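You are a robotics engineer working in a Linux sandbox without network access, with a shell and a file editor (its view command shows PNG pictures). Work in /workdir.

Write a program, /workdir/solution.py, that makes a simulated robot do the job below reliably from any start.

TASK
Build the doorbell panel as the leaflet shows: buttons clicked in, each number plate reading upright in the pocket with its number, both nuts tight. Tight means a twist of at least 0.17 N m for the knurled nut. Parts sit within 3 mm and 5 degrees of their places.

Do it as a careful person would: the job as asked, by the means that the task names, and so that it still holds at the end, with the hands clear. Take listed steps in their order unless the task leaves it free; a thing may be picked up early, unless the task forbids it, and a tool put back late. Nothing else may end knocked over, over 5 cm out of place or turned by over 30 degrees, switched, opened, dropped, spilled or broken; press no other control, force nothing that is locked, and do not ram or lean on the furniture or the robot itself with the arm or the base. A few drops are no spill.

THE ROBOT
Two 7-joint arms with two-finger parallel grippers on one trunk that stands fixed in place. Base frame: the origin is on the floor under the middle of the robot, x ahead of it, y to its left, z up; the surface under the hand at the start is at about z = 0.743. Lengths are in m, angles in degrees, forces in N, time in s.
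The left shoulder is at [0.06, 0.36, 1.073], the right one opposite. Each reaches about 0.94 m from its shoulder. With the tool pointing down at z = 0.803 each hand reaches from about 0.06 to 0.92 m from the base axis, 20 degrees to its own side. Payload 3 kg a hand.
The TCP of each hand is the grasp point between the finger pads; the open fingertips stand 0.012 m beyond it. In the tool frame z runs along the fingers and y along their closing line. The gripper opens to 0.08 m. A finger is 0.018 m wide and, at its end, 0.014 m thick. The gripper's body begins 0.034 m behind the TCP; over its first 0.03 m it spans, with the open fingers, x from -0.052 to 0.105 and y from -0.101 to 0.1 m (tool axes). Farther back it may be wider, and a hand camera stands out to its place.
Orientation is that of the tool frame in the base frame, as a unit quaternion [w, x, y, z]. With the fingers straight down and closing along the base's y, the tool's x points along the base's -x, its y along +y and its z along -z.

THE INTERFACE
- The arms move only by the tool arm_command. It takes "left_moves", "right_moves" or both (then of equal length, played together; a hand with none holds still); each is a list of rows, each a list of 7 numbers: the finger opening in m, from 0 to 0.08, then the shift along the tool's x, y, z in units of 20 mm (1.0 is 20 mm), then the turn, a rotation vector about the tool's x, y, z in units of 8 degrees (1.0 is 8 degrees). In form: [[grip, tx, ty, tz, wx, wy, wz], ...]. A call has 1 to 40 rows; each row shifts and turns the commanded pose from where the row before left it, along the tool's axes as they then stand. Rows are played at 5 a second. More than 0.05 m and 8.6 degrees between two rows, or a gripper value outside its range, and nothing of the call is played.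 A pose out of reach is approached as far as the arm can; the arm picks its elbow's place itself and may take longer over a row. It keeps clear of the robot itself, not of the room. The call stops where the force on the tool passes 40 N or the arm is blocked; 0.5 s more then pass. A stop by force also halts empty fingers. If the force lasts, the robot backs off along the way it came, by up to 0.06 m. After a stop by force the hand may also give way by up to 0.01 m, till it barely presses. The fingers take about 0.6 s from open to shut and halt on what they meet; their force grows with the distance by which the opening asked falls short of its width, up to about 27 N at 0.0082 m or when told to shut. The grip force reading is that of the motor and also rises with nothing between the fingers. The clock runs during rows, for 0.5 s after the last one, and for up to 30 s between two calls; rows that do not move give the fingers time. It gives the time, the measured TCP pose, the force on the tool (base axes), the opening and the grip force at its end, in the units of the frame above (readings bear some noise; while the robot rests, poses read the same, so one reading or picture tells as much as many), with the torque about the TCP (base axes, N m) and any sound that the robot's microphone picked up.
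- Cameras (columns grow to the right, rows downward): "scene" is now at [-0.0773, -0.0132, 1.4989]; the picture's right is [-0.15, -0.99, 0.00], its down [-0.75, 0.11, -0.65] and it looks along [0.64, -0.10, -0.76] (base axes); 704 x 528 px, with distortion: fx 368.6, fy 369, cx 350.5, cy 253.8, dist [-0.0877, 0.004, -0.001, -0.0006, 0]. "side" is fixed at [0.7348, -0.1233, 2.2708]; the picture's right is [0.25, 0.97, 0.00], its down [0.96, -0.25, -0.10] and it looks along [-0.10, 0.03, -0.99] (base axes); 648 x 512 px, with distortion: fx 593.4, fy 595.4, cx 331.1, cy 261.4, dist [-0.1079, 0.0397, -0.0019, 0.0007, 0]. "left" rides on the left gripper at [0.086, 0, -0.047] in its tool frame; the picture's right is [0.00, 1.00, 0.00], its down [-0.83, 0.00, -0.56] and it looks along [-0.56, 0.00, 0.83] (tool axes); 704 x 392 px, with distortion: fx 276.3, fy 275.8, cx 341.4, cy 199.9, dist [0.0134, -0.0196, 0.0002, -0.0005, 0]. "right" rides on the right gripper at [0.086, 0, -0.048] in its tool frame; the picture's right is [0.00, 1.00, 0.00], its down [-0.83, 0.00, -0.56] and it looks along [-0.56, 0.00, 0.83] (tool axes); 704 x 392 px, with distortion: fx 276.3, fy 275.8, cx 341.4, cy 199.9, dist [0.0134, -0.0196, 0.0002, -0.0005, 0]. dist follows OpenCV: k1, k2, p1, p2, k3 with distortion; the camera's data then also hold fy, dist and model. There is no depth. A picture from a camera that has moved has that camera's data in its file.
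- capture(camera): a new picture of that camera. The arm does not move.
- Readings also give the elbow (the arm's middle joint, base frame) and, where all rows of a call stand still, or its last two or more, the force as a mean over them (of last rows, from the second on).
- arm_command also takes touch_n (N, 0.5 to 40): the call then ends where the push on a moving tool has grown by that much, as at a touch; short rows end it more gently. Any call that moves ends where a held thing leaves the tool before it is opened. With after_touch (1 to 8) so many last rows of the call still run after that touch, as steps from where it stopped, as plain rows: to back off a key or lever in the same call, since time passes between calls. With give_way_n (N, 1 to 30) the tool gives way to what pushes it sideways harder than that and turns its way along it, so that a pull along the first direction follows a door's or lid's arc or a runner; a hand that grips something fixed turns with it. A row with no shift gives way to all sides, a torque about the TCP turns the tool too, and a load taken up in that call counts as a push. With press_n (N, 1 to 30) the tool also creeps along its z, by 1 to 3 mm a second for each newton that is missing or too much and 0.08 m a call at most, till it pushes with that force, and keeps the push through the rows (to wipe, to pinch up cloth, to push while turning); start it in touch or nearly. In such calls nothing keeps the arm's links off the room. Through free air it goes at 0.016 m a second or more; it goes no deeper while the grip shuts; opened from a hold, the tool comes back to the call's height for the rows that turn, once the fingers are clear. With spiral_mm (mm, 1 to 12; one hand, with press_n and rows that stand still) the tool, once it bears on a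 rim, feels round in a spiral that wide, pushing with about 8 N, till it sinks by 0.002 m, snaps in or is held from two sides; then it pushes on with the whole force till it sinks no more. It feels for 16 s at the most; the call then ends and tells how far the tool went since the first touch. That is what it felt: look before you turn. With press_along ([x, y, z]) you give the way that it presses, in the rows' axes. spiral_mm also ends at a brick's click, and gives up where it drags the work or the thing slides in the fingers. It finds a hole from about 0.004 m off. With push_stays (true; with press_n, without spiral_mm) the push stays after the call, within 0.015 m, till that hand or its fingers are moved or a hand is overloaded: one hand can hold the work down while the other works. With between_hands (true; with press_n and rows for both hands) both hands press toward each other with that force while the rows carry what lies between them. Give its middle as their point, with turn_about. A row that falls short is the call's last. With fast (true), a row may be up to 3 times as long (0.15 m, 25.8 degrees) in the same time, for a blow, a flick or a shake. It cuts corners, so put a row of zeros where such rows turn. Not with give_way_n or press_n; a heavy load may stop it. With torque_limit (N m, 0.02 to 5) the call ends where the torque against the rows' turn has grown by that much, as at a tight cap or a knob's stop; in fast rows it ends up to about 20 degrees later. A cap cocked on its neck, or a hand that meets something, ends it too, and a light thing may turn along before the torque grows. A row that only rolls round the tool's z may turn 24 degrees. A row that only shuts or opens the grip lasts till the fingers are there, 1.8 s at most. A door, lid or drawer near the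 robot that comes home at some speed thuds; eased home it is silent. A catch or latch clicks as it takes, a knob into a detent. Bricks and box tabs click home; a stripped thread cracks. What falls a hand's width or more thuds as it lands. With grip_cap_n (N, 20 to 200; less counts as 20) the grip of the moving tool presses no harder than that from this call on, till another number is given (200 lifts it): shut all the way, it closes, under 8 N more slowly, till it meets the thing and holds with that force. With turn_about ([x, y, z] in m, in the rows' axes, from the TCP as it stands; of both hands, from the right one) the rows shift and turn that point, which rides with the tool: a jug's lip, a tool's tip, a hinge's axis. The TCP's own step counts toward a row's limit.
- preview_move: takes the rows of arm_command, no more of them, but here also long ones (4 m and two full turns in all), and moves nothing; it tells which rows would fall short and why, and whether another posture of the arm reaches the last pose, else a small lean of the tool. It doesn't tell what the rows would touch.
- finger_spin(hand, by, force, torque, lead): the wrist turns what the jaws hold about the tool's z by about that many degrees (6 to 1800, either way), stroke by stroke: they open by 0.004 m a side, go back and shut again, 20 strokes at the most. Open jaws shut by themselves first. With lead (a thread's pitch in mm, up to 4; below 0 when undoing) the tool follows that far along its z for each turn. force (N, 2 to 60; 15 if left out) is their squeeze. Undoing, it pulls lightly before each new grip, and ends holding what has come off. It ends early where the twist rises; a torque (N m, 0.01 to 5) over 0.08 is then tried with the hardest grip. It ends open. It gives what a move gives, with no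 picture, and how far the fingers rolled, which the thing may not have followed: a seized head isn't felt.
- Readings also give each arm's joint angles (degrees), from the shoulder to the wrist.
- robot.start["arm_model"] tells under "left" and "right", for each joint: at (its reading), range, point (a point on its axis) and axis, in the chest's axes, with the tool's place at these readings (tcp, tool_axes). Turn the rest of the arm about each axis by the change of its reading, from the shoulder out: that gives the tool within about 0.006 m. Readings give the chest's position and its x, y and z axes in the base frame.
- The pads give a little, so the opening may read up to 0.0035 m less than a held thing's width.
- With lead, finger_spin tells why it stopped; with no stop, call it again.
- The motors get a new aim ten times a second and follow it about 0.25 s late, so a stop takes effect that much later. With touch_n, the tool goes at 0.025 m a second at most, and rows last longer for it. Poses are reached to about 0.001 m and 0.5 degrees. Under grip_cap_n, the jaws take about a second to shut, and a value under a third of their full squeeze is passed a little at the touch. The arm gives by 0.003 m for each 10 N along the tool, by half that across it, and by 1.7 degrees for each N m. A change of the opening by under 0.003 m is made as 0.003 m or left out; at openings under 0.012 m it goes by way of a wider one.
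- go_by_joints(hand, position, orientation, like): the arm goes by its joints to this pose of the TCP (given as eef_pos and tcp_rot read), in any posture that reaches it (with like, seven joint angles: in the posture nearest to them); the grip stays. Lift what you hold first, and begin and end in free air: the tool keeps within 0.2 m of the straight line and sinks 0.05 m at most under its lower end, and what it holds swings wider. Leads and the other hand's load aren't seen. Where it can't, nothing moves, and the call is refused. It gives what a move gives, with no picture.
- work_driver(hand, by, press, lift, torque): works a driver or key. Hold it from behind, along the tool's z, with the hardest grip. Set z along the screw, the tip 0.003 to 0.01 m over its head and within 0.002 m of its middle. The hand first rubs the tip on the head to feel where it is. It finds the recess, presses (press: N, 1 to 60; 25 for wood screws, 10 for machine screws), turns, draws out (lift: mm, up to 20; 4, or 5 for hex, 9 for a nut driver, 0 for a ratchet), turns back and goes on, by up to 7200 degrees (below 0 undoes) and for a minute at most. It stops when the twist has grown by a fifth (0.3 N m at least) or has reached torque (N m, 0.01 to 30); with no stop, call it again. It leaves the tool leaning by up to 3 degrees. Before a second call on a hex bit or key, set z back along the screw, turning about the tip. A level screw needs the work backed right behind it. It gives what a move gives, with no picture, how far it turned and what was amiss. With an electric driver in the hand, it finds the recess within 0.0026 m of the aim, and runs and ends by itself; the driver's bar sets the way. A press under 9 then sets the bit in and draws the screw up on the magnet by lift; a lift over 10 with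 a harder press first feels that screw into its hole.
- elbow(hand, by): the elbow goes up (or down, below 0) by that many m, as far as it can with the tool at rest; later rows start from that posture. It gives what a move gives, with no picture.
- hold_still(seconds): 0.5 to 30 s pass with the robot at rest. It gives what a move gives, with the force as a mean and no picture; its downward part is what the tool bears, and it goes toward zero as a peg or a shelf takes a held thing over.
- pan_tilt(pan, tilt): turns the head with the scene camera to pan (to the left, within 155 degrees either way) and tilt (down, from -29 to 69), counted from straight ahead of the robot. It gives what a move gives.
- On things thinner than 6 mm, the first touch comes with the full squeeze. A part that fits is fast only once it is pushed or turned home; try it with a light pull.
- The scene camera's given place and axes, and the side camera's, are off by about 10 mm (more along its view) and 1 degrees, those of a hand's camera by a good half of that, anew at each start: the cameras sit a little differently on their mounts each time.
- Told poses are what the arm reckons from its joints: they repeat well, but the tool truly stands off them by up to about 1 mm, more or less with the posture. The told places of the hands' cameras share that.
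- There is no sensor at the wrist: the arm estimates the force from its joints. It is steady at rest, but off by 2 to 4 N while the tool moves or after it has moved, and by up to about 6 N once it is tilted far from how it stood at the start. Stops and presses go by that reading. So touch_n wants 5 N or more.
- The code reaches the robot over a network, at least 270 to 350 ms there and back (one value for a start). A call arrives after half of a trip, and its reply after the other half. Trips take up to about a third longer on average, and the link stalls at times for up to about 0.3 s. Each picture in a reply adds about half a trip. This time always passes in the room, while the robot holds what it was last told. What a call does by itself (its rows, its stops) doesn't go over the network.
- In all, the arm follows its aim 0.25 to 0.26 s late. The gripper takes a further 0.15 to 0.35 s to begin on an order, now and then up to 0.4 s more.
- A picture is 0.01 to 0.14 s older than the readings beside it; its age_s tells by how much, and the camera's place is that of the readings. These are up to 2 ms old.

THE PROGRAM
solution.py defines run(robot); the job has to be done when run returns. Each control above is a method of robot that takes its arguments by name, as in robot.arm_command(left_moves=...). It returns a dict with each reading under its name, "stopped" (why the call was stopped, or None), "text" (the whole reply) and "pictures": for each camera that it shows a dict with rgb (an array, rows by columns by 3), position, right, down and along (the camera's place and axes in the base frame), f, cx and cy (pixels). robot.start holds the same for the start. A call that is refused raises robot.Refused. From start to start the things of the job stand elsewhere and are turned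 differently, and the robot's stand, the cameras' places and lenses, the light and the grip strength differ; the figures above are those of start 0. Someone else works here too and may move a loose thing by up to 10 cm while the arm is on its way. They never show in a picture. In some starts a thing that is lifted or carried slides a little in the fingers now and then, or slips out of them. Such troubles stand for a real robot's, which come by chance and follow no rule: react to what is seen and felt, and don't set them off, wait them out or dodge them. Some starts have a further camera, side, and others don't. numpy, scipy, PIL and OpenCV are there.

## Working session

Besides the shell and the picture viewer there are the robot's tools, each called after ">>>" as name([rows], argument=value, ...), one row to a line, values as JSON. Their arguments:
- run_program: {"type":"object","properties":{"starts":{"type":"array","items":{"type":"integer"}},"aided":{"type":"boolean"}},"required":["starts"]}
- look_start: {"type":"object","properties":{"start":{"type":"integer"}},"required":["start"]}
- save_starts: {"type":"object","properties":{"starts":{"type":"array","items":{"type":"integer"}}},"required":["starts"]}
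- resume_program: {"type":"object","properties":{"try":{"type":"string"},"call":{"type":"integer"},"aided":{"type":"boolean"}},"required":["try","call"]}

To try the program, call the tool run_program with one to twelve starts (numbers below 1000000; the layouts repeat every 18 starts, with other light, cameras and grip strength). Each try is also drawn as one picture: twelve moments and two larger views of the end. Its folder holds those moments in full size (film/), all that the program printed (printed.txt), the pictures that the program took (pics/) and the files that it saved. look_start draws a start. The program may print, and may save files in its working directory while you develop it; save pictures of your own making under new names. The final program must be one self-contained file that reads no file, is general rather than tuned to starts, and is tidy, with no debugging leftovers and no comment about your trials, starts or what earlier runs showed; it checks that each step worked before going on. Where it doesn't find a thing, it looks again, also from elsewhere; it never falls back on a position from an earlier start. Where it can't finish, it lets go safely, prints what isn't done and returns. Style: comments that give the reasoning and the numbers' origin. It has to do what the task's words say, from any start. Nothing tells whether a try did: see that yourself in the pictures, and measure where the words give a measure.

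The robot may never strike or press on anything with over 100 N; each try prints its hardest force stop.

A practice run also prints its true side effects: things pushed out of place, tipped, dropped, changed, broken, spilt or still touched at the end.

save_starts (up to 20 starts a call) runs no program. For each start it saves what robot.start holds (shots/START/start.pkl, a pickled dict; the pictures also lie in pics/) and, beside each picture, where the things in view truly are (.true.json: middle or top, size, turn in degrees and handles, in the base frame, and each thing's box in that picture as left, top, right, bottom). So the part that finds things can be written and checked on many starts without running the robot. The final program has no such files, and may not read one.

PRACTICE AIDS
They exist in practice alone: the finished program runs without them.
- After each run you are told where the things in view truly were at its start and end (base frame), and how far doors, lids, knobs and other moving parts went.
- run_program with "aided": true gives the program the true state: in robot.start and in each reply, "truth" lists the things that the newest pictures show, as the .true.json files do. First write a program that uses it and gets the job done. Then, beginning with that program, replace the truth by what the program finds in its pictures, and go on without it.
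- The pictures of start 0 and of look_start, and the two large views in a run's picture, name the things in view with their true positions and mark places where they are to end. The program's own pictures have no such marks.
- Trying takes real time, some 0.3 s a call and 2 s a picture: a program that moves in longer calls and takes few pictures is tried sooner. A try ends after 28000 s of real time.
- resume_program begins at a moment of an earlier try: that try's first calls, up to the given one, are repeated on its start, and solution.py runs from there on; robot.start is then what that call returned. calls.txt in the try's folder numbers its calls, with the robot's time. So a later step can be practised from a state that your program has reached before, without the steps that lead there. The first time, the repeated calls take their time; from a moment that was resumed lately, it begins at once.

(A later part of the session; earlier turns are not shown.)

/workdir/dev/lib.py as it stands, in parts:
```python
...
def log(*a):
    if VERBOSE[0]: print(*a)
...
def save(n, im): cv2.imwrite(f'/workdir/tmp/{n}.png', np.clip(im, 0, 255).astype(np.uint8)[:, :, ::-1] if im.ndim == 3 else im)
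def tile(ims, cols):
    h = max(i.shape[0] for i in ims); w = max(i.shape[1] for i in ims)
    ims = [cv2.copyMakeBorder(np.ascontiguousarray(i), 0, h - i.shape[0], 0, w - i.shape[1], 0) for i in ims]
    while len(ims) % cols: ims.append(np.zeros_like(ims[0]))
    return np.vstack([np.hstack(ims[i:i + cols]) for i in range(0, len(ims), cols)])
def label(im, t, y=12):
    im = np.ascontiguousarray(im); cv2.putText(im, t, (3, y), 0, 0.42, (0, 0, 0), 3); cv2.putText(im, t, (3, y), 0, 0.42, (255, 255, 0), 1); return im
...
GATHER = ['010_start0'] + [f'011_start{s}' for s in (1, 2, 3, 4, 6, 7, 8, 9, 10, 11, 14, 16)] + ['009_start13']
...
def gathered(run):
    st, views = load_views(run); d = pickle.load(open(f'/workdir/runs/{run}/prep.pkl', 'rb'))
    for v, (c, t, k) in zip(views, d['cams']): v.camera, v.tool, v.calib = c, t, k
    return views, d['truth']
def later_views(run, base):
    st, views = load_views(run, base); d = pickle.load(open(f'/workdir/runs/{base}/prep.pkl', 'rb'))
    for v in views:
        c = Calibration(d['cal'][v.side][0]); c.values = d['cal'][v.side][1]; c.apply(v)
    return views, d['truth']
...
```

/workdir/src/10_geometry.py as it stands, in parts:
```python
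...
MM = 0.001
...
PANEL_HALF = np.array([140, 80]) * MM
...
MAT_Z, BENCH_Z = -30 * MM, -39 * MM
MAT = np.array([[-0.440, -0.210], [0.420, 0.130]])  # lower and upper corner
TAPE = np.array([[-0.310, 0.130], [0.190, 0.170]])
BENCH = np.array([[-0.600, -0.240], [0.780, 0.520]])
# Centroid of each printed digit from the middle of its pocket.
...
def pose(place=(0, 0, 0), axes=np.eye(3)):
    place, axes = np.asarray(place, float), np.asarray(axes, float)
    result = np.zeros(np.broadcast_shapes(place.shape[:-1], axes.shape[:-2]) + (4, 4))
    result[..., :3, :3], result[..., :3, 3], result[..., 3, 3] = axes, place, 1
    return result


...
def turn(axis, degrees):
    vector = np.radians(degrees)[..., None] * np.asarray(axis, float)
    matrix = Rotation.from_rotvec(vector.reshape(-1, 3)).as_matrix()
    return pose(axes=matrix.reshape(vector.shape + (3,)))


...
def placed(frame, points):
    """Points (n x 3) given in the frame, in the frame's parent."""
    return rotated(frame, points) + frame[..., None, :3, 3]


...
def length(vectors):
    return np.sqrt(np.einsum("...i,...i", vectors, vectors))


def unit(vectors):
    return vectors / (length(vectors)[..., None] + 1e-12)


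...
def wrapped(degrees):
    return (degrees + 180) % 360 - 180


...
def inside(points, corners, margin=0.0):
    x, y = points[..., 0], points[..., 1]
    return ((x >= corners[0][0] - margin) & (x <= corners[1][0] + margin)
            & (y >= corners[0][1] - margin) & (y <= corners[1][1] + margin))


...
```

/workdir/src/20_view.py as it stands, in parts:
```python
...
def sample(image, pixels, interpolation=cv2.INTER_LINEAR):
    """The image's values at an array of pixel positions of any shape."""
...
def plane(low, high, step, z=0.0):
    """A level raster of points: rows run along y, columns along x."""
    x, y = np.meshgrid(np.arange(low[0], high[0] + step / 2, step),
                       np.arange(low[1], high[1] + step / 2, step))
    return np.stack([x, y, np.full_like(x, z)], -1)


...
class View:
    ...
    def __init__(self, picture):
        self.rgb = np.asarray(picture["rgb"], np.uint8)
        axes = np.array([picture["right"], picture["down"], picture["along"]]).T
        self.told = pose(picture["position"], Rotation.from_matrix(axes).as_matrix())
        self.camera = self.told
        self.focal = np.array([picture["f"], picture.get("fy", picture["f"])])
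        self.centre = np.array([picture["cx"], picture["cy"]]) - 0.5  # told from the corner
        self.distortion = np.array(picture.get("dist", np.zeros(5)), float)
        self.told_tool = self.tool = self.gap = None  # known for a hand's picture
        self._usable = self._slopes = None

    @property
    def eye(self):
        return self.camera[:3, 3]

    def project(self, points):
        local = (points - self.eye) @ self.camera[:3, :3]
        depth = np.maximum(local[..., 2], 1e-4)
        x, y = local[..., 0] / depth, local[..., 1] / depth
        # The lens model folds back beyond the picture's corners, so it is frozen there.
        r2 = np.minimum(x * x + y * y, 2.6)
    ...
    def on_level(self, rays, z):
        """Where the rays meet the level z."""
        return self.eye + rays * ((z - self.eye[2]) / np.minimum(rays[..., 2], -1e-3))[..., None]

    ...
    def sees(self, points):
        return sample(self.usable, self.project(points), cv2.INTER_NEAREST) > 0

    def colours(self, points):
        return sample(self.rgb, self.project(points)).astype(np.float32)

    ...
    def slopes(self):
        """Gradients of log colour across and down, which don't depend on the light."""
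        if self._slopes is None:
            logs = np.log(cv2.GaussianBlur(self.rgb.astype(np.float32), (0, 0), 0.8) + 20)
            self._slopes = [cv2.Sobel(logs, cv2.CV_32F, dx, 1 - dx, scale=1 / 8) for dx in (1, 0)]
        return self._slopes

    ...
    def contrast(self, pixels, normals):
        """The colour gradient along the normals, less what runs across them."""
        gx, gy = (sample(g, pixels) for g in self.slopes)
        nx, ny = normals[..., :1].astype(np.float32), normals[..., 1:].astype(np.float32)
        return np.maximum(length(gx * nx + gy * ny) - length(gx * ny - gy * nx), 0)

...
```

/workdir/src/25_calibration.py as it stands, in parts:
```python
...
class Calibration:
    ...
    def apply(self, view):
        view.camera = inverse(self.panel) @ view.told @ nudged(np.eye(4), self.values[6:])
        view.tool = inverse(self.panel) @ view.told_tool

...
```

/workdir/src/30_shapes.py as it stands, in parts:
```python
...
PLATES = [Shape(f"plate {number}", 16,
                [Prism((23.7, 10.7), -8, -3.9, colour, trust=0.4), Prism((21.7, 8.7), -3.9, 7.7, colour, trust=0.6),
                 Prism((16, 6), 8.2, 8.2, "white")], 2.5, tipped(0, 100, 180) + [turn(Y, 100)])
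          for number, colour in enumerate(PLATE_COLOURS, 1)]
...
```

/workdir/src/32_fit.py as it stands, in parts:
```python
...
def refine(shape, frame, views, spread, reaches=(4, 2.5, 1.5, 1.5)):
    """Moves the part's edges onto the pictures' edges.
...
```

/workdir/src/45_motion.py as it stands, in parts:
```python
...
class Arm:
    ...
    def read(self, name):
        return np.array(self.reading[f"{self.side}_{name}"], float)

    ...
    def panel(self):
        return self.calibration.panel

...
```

View /workdir/tmp/a.png

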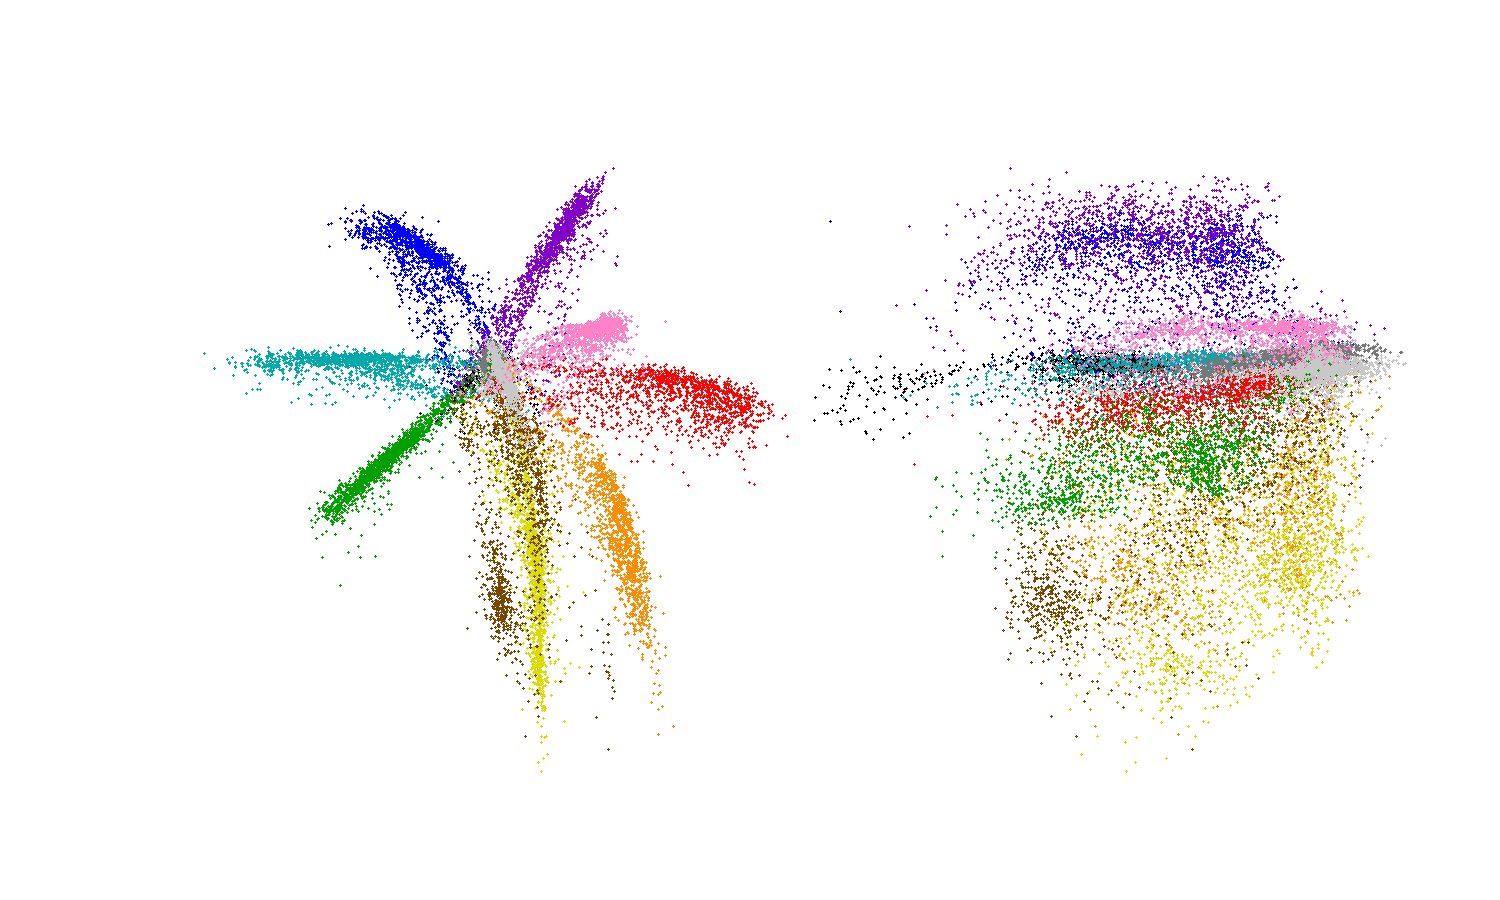

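```bash
cd /workdir && cat > dev/t_col2.py <<'E'
exec(open('/workdir/dev/lib.py').read())
def tint(rgb):
    l=np.log(rgb.astype(np.float32)+8); return np.stack([l[...,0]-l[...,1], l[...,2]-l[...,1], np.log(rgb.max(-1).astype(np.float32)+8)],-1)
S={'mat':[],'wood':[],'tape':[],'panel':[]}
for run in GATHER:
    vs,truth=gathered(run)
    for v in vs:
        v.rgb=cv2.GaussianBlur(v.rgb,(0,0),.8)
        P=plane((-.13,-.2),(.15,-.1),.005,MAT_Z).reshape(-1,3); P=P[v.sees(P)]
        A=plane(*MAT,.005,MAT_Z).reshape(-1,3); A=A[~inside(A,[-PANEL_HALF,PANEL_HALF],.03)&~inside(A-truth[9][1],[-PANEL_HALF,PANEL_HALF],.02)]; A=A[v.sees(A)]
        if len(A)<200: continue
        m=np.median(tint(v.colours(A)),0)
        W=plane(BENCH[0]+.01,(.6,.15),.005,BENCH_Z).reshape(-1,3); W=W[~inside(W,MAT,.02)&~inside(W,TAPE,.01)]; W=W[v.sees(W)]
        T=plane(TAPE[0]+.012,TAPE[1]-.005,.005,BENCH_Z).reshape(-1,3); T=T[v.sees(T)]
        B=plane((-.13,-.03),(-.07,0),.005,0).reshape(-1,3); B=B[v.sees(B)]
        for k,p in (('mat',P),('wood',W),('tape',T),('panel',B)):
            if len(p): S[k].append(tint(v.colours(p))-m)
for k,v in S.items():
    v=np.concatenate(v); print(k,len(v))
    for lo,hi in ((-2,-.8),(-.8,-.5),(-.5,-.2),(-.2,.1),(.1,.4),(.4,1)):
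        u=v[(v[:,2]>lo)&(v[:,2]<hi)]
        if len(u)>200: print('  ',lo,hi,len(u),np.percentile(u[:,0],[3,16,50,84,97]).round(2),np.percentile(u[:,1],[3,16,50,84,97]).round(2))
E
python3 dev/t_col2.py
```

```text
mat 173423
   -0.8 -0.5 309 [-0.02 -0.01  0.01  0.03  0.13] [-0.04 -0.02 -0.01  0.01  0.13]
   -0.5 -0.2 8594 [-0.02 -0.01  0.    0.01  0.03] [-0.03 -0.02 -0.    0.01  0.02]
   -0.2 0.1 132521 [-0.03 -0.02 -0.    0.01  0.02] [-0.02 -0.01  0.    0.01  0.02]
   0.1 0.4 31401 [-0.03 -0.02 -0.    0.01  0.02] [-0.02 -0.01  0.    0.01  0.02]
   0.4 1 583 [-0.01 -0.    0.01  0.02  0.02] [-0.03 -0.02 -0.01 -0.    0.01]
wood 316462
   -2 -0.8 348 [-0.09  0.14  0.24  0.34  0.42] [-0.64 -0.13  0.01  0.11  0.15]
   -0.8 -0.5 1179 [-0.32  0.06  0.24  0.54  0.6 ] [-0.86 -0.64  0.11  0.61  0.7 ]
   -0.5 -0.2 3326 [-0.32  0.    0.31  0.53  1.04] [-0.88 -0.34  0.02  0.57  0.71]
   -0.2 0.1 26796 [0.03 0.16 0.36 0.38 0.59] [-0.64 -0.17 -0.14  0.01  0.13]
   0.1 0.4 207172 [0.31 0.34 0.35 0.37 0.39] [-0.17 -0.16 -0.14 -0.12 -0.09]
   0.4 1 77640 [0.28 0.33 0.35 0.36 0.38] [-0.17 -0.16 -0.14 -0.11 -0.07]
tape 155668
   -0.5 -0.2 541 [0.16 0.18 0.29 0.39 0.43] [-0.75 -0.59 -0.1   0.15  0.17]
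   -0.2 0.1 12153 [0.14 0.15 0.17 0.18 0.34] [-0.14  0.15  0.17  0.18  0.2 ]
   0.1 0.4 111290 [0.15 0.16 0.17 0.18 0.33] [-0.08  0.15  0.17  0.18  0.19]
   0.4 1 31590 [0.15 0.16 0.31 0.34 0.37] [-0.13 -0.1  -0.05  0.18  0.19]
panel 20829
   -2 -0.8 1756 [0.15 0.16 0.18 0.19 0.21] [0.13 0.14 0.16 0.17 0.18]
   -0.8 -0.5 13852 [0.15 0.16 0.17 0.19 0.2 ] [0.14 0.16 0.17 0.18 0.19]
   -0.5 -0.2 5022 [0.16 0.17 0.18 0.19 0.2 ] [0.15 0.16 0.17 0.19 0.2 ]
```

```bash
cd /workdir && cat > /tmp/a.py <<'E'
exec(open('/workdir/dev/lib.py').read())
ims=[]
for run in GATHER:
    vs,truth=gathered(run); P=plane((-.62,-.26),(.66,.40),.0025,BENCH_Z+.004)[::-1]
    best=np.zeros(P.shape[:2]); im=np.zeros(P.shape,np.float32)
    for v in vs:
        if v.calib: continue
        w=v.sees(P)*unit(v.eye-P)[...,2]; k=w>best; im[k]=v.colours(P)[k]; best[k]=w[k]
    ims.append(label(im.astype(np.uint8),run))
save('a',tile(ims,3))
E
python3 /tmp/a.py
```

```text
(no output)
```

View /workdir/tmp/a.png

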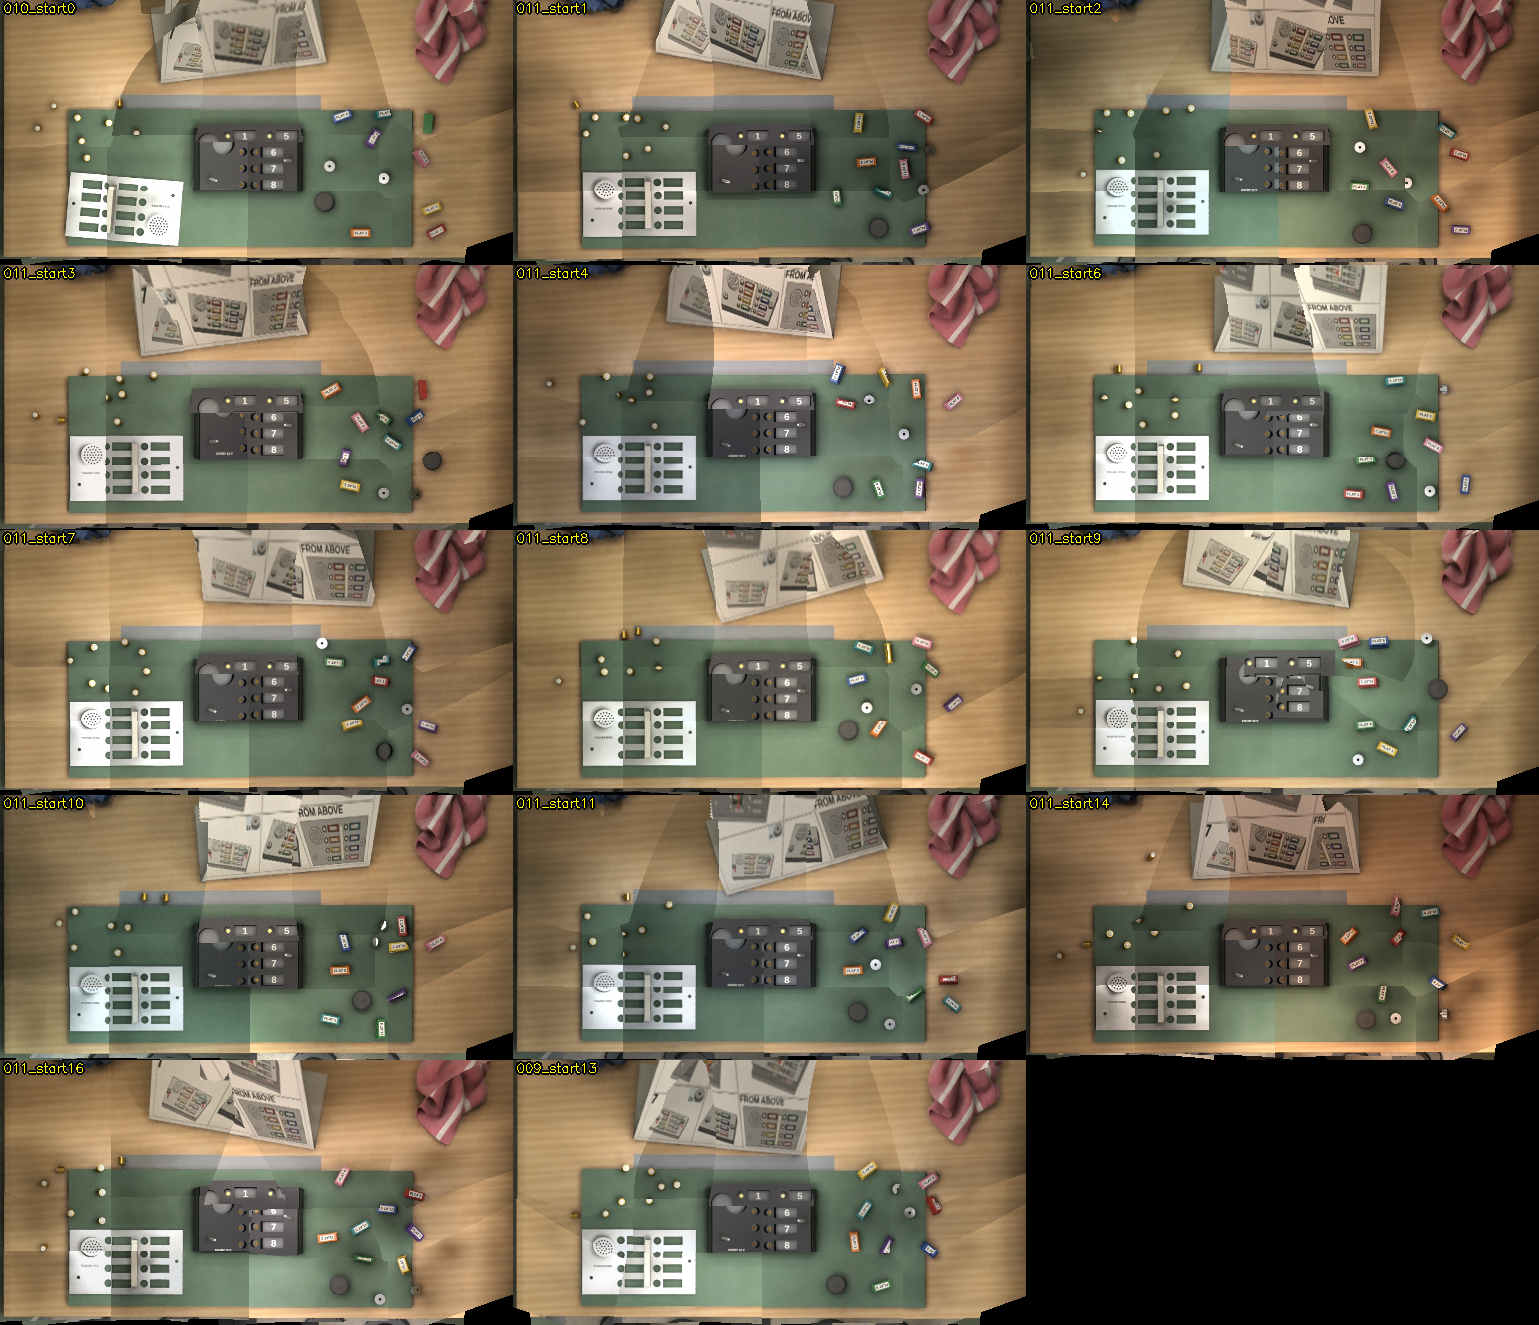

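```bash
cd /workdir && cat > src/22_colour.py <<'E'
# ======================================================================================
# Telling materials by colour
# ======================================================================================

# A tint is (log red/green, log blue/green), counted from that of grey. It stays the same in
# light and shade. The figures are medians over hand pictures of each material.
MAT_TINT, WOOD_TINT, TAPE_TINT = np.array([[-0.18, -0.13], [0.17, -0.26], [-0.01, 0.04]])
WOOD_LIGHTER = 0.37  # than the mat, in log brightness
# For each colour: the direction of its tint, the spread of that, and the least strength.
# The strength parts green from the mat, orange from the wood, yellow from a blend of the two.
HUES = {"red": (-12, 15, 0.3), "orange": (-50, 17, 0.45), "yellow": (-86, 19, 0.28), "green": (-139, 18, 0.33),
        "teal": (-179, 18, 0.24), "blue": (124, 28, 0.2), "purple": (64, 18, 0.2), "pink": (20, 16, 0.18)}
LABELS = ["unseen", "ground", "mixed", "white", "grey", "black", *HUES]


def tints(rgb):
    logs = np.log(rgb + np.float32(8))
    return logs[..., ::2] - logs[..., 1:2]


def colour_cast(views):
    """The tint that a camera gives to grey, from the mat around the panel."""
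    points = plane(-PANEL_HALF - 0.045, PANEL_HALF + 0.045, 5 * MM, MAT_Z)
    points = points[~inside(points, [-PANEL_HALF, PANEL_HALF], 0.02)]
    return np.median(np.concatenate([tints(view.colours(points[view.sees(points)])) for view in views]), 0) - MAT_TINT


def label_pixels(view):
    """For each pixel, its index into LABELS."""
    smooth = cv2.GaussianBlur(view.rgb.astype(np.float32), (0, 0), 0.7)
    tint, bright = tints(smooth) - np.float32(view.cast), np.log(smooth.max(2) + 8)
    strength, hue = length(tint), np.degrees(np.arctan2(tint[..., 1], tint[..., 0]))
    size = bright.shape[::-1]

    def enlarged(coarse):
        return cv2.resize(coarse.astype(np.float32), size)

    rays = view.rays(plane((1.5, 1.5), np.array(size) - 2.5, 4)[..., :2])
    high, low = view.on_level(rays, MAT_Z), view.on_level(rays, BENCH_Z)
    mat = (enlarged(inside(high, MAT, 10 * MM)) > 0) & (length(tint - MAT_TINT) < 0.06)
    wood = (enlarged(inside(high, MAT, -3 * MM)) < 1) & (length(tint - WOOD_TINT) < 0.11)

    # Brightness counts against that of the mat in the same light; 4.85 is its usual level.
    level, weight = (cv2.GaussianBlur(each[::4, ::4].astype(np.float32), (0, 0), 10)
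                     for each in (bright * (mat | wood) - WOOD_LIGHTER * wood, mat | wood))
    bright -= enlarged((level + 4.85e-3) / (weight + 1e-3))
    tape = (enlarged(inside(low, TAPE, 3 * MM)) > 0) & (length(tint - TAPE_TINT) < 0.06) & (bright < 0.4)

    labels = np.full(bright.shape, LABELS.index("mixed"), np.uint8)
    for name, least in (("black", -9), ("grey", -0.1), ("white", 0.25)):
        labels[(strength < 0.13) & (bright > least)] = LABELS.index(name)
    for name, (direction, spread, least) in HUES.items():
        labels[(strength > least) & (np.abs(wrapped(hue - direction)) < spread)] = LABELS.index(name)
    labels[mat | wood | tape] = LABELS.index("ground")
    return labels * view.usable
E
python3 - <<'E'
s=open('/workdir/src/20_view.py').read()
s=s.replace("""        self.told_tool = self.tool = self.gap = None  # known for a hand's picture
        self._usable = self._slopes = None
""","""        self.told_tool = self.tool = self.gap = self.cast = None  # known for a hand's picture
        self._usable = self._slopes = self._labels = None
""")
s=s.replace("""    @property
    def slopes(self):""","""    def labels(self, points):
        if self._labels is None:
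            self._labels = label_pixels(self)
        return sample(self._labels, self.project(points), cv2.INTER_NEAREST)

    @property
    def slopes(self):""")
s=s.replace("self._slopes = [cv2.Sobel(logs, cv2.CV_32F, dx, 1 - dx, scale=1 / 8) for dx in (1, 0)]","self._slopes = [cv2.Sobel(logs, cv2.CV_32F, dx, 1 - dx, scale=1e4 / 8).astype(np.int16)\n                            for dx in (1, 0)]")
s=s.replace("gx, gy = (sample(g, pixels) for g in self.slopes)","gx, gy = (sample(g, pixels) * np.float32(1e-4) for g in self.slopes)")
s=s.replace('"""Gradients of log colour across and down, which don\'t depend on the light."""','"""Gradients of log colour across and down (times 10000), which don\'t depend on the light."""')
open('/workdir/src/20_view.py','w').write(s)
s=open('/workdir/dev/lib.py').read()
s=s.replace("""    return views, d['truth']
def later""","""    for side in ('left', 'right'):
        vs = [v for v in views if v.side == side]
        if vs:
            c = colour_cast(vs[:10])
            for v in vs: v.cast = c
    return views, d['truth']
def later""")
s=s.replace("c.values = d['cal'][v.side][1]; c.apply(v)","c.values = d['cal'][v.side][1]; c.apply(v); v.cast = casts[v.side]")
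s=s.replace("    for v in views:\n        c = Calibration","    casts = {v.side: v.cast for v in gathered(base)[0]}\n    for v in views:\n        c = Calibration")
s+='''
PAL = np.array([(60,60,90),(110,120,110),(255,255,160),(255,255,255),(190,190,190),(0,0,0),(255,0,0),(255,140,0),(200,180,0),(0,200,0),(0,200,200),(0,0,255),(150,0,220),(255,130,200)], np.uint8)
'''
open('/workdir/dev/lib.py','w').write(s)
E
cat > /tmp/a.py <<'E'
exec(open('/workdir/dev/lib.py').read())
ims=[]
for run,ks in (('011_start3',(5,8)),('011_start14',(4,5)),('011_start1',(4,)),('011_start10',(8,))):
    vs=[v for v in gathered(run)[0] if not v.calib]
    for k in ks:
        t=time.time(); L=label_pixels(vs[k]); print(time.time()-t)
        ims+= [vs[k].rgb[::-1,::-1][:,150:550],PAL[L][::-1,::-1][:,150:550]]
save('a',tile(ims,4))
E
python3 /tmp/a.py
```

```text
0.09531664848327637
0.06412243843078613
0.05168271064758301
0.051624298095703125
0.05138111114501953
0.053108930587768555
```

View /workdir/tmp/a.png

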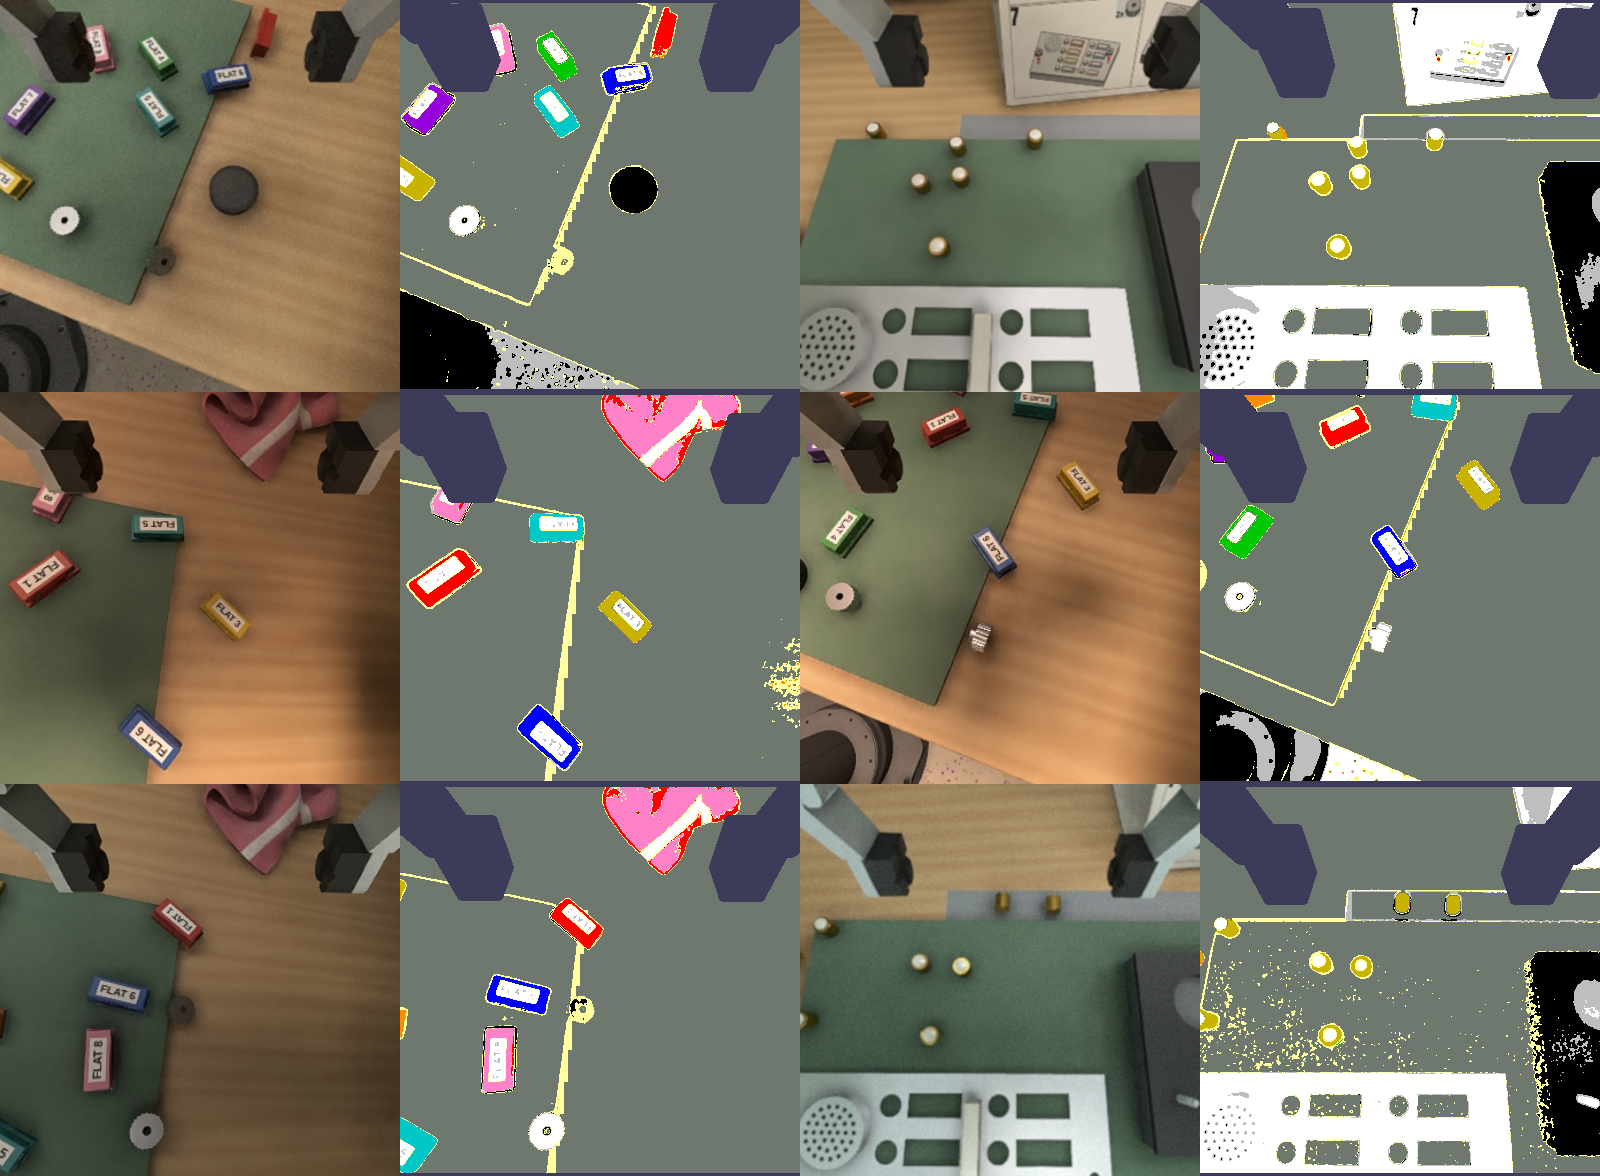

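```bash
cd /workdir && cat > /tmp/a.py <<'E'
exec(open('/workdir/dev/lib.py').read())
E={'mat right':(0,.415,(-.2,.12),MAT_Z),'mat left':(0,-.44,(0,.12),MAT_Z),'mat back':(1,.13,(-.43,.4),MAT_Z),'mat front':(1,-.21,(-.4,.4),MAT_Z),'tape back':(1,.167,(-.29,.18),BENCH_Z),'tape left':(0,-.308,(.14,.16),BENCH_Z),'tape right':(0,.19,(.14,.16),BENCH_Z),'bench front':(1,-.24,(-.5,.5),BENCH_Z)}
G=[gathered(r)[0] for r in GATHER]
for n,(ax,c,rng,z) in E.items():
    out=[]
    for vs in G:
        for v in vs:
            u=np.arange(-.014,.014,.0003); P=np.zeros((40,len(u),3)); P[...,ax]=c+u; P[...,1-ax]=np.linspace(*rng,40)[:,None]; P[...,2]=z
            ok=v.sees(P).all(1)&(length(P[:,0]-v.eye)<.36)
            if ok.sum()<5: continue
            t=tints(v.colours(P[ok])); g=length(t[:,6:]-t[:,:-6]); out.append(((v.eye[ax]-c)/(v.eye[2]-z),np.median(u[3:-3][g.argmax(1)])+c))
    o=np.array(out); print(n,[(round(lo,1),round(1000*np.median(o[(o[:,0]>lo)&(o[:,0]<lo+.2),1]),1)) for lo in np.arange(-1,1,.2) if ((o[:,0]>lo)&(o[:,0]<lo+.2)).sum()>3])
E
python3 /tmp/a.py | sed 's/np.float64//g; s/[()]//g'
```

```text
mat right [-0.8, 409.4, -0.2, 409.7, -0.0, 410.0, 0.2, 410.8]
mat left [-0.2, -449.8, -0.0, -449.8, 0.6, -448.9, 0.8, -448.9]
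mat back [-1.0, 124.4, -0.8, 124.4, -0.6, 124.4, -0.4, 124.4, -0.2, 123.8]
mat front [0.2, -215.0, 0.6, -214.7, 0.8, -214.1]
tape back [-1.0, 165.0, -0.8, 165.0, -0.6, 164.7, -0.4, 164.2]
tape left [-0.6, -319.3, 0.2, -319.8]
tape right [-1.0, 180.2, -0.8, 180.2, -0.6, 180.0, 0.2, 179.9]
bench front [0.2, -245.6, 0.8, -245.0]
```

```bash
cd /workdir && python3 - <<'E'
s=open('src/10_geometry.py').read()
s=s.replace("[[-0.440, -0.210], [0.420, 0.130]]","[[-0.450, -0.215], [0.410, 0.125]]").replace("[[-0.310, 0.130], [0.190, 0.170]]","[[-0.320, 0.125], [0.180, 0.165]]").replace("[[-0.600, -0.240], [0.780, 0.520]]","[[-0.610, -0.245], [0.770, 0.515]]")
open('src/10_geometry.py','w').write(s)
s=open('src/22_colour.py').read()
s=s.replace("length(tint - MAT_TINT) < 0.06","length(tint - MAT_TINT) < 0.08")
s=s.replace("""    labels[mat | wood | tape] = LABELS.index("ground")
""","""    panel = np.any([inside(view.on_level(rays, z), [-PANEL_HALF, PANEL_HALF], MM) for z in (0, MAT_Z / 2, MAT_Z)], 0)
    panel = (enlarged(panel) > 0) & (strength < 0.18) & (bright < 0.25)
    labels[mat | wood | tape | panel] = LABELS.index("ground")
""")
s=s.replace("inside(low, TAPE, 3 * MM)","inside(low, TAPE, 4 * MM)")
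open('src/22_colour.py','w').write(s)
E
cat > /tmp/a.py <<'E'
exec(open('/workdir/dev/lib.py').read())
# average rectified labels
acc=[[] for _ in range(8)]
W=plane((-.018,-.008),(.018,.008),.0001,.0082)[::-1]
for run in GATHER:
    vs,truth=gathered(run)
    for k in range(8):
        n,p,yaw,tilt=truth[k+1]
        if abs(tilt)>2: continue
        f=pose(p)@turn(Z,yaw); near=[v for v in vs if v.sees(placed(f,PLATES[k].hull)).all() and length(v.eye-p)<.27 and unit(v.eye-p)[2]>.75]
        for v in near:
            g=refine(PLATES[k],f,[v],np.array([.003,.003,1e-5,.01,.01,4])); c=v.colours(placed(g,W)).mean(2); acc[k].append(c/np.percentile(c,90))
save('a',tile([np.repeat((np.clip((np.mean(a,0)-.45)/.6,0,1)*255)[...,None],3,2).astype(np.uint8) for a in acc],4))
print([len(a) for a in acc]); pickle.dump([np.mean(a,0) for a in acc],open('tmp/labels.pkl','wb'))
E
python3 /tmp/a.py
```

```text
[15, 18, 16, 14, 18, 16, 17, 12]
```

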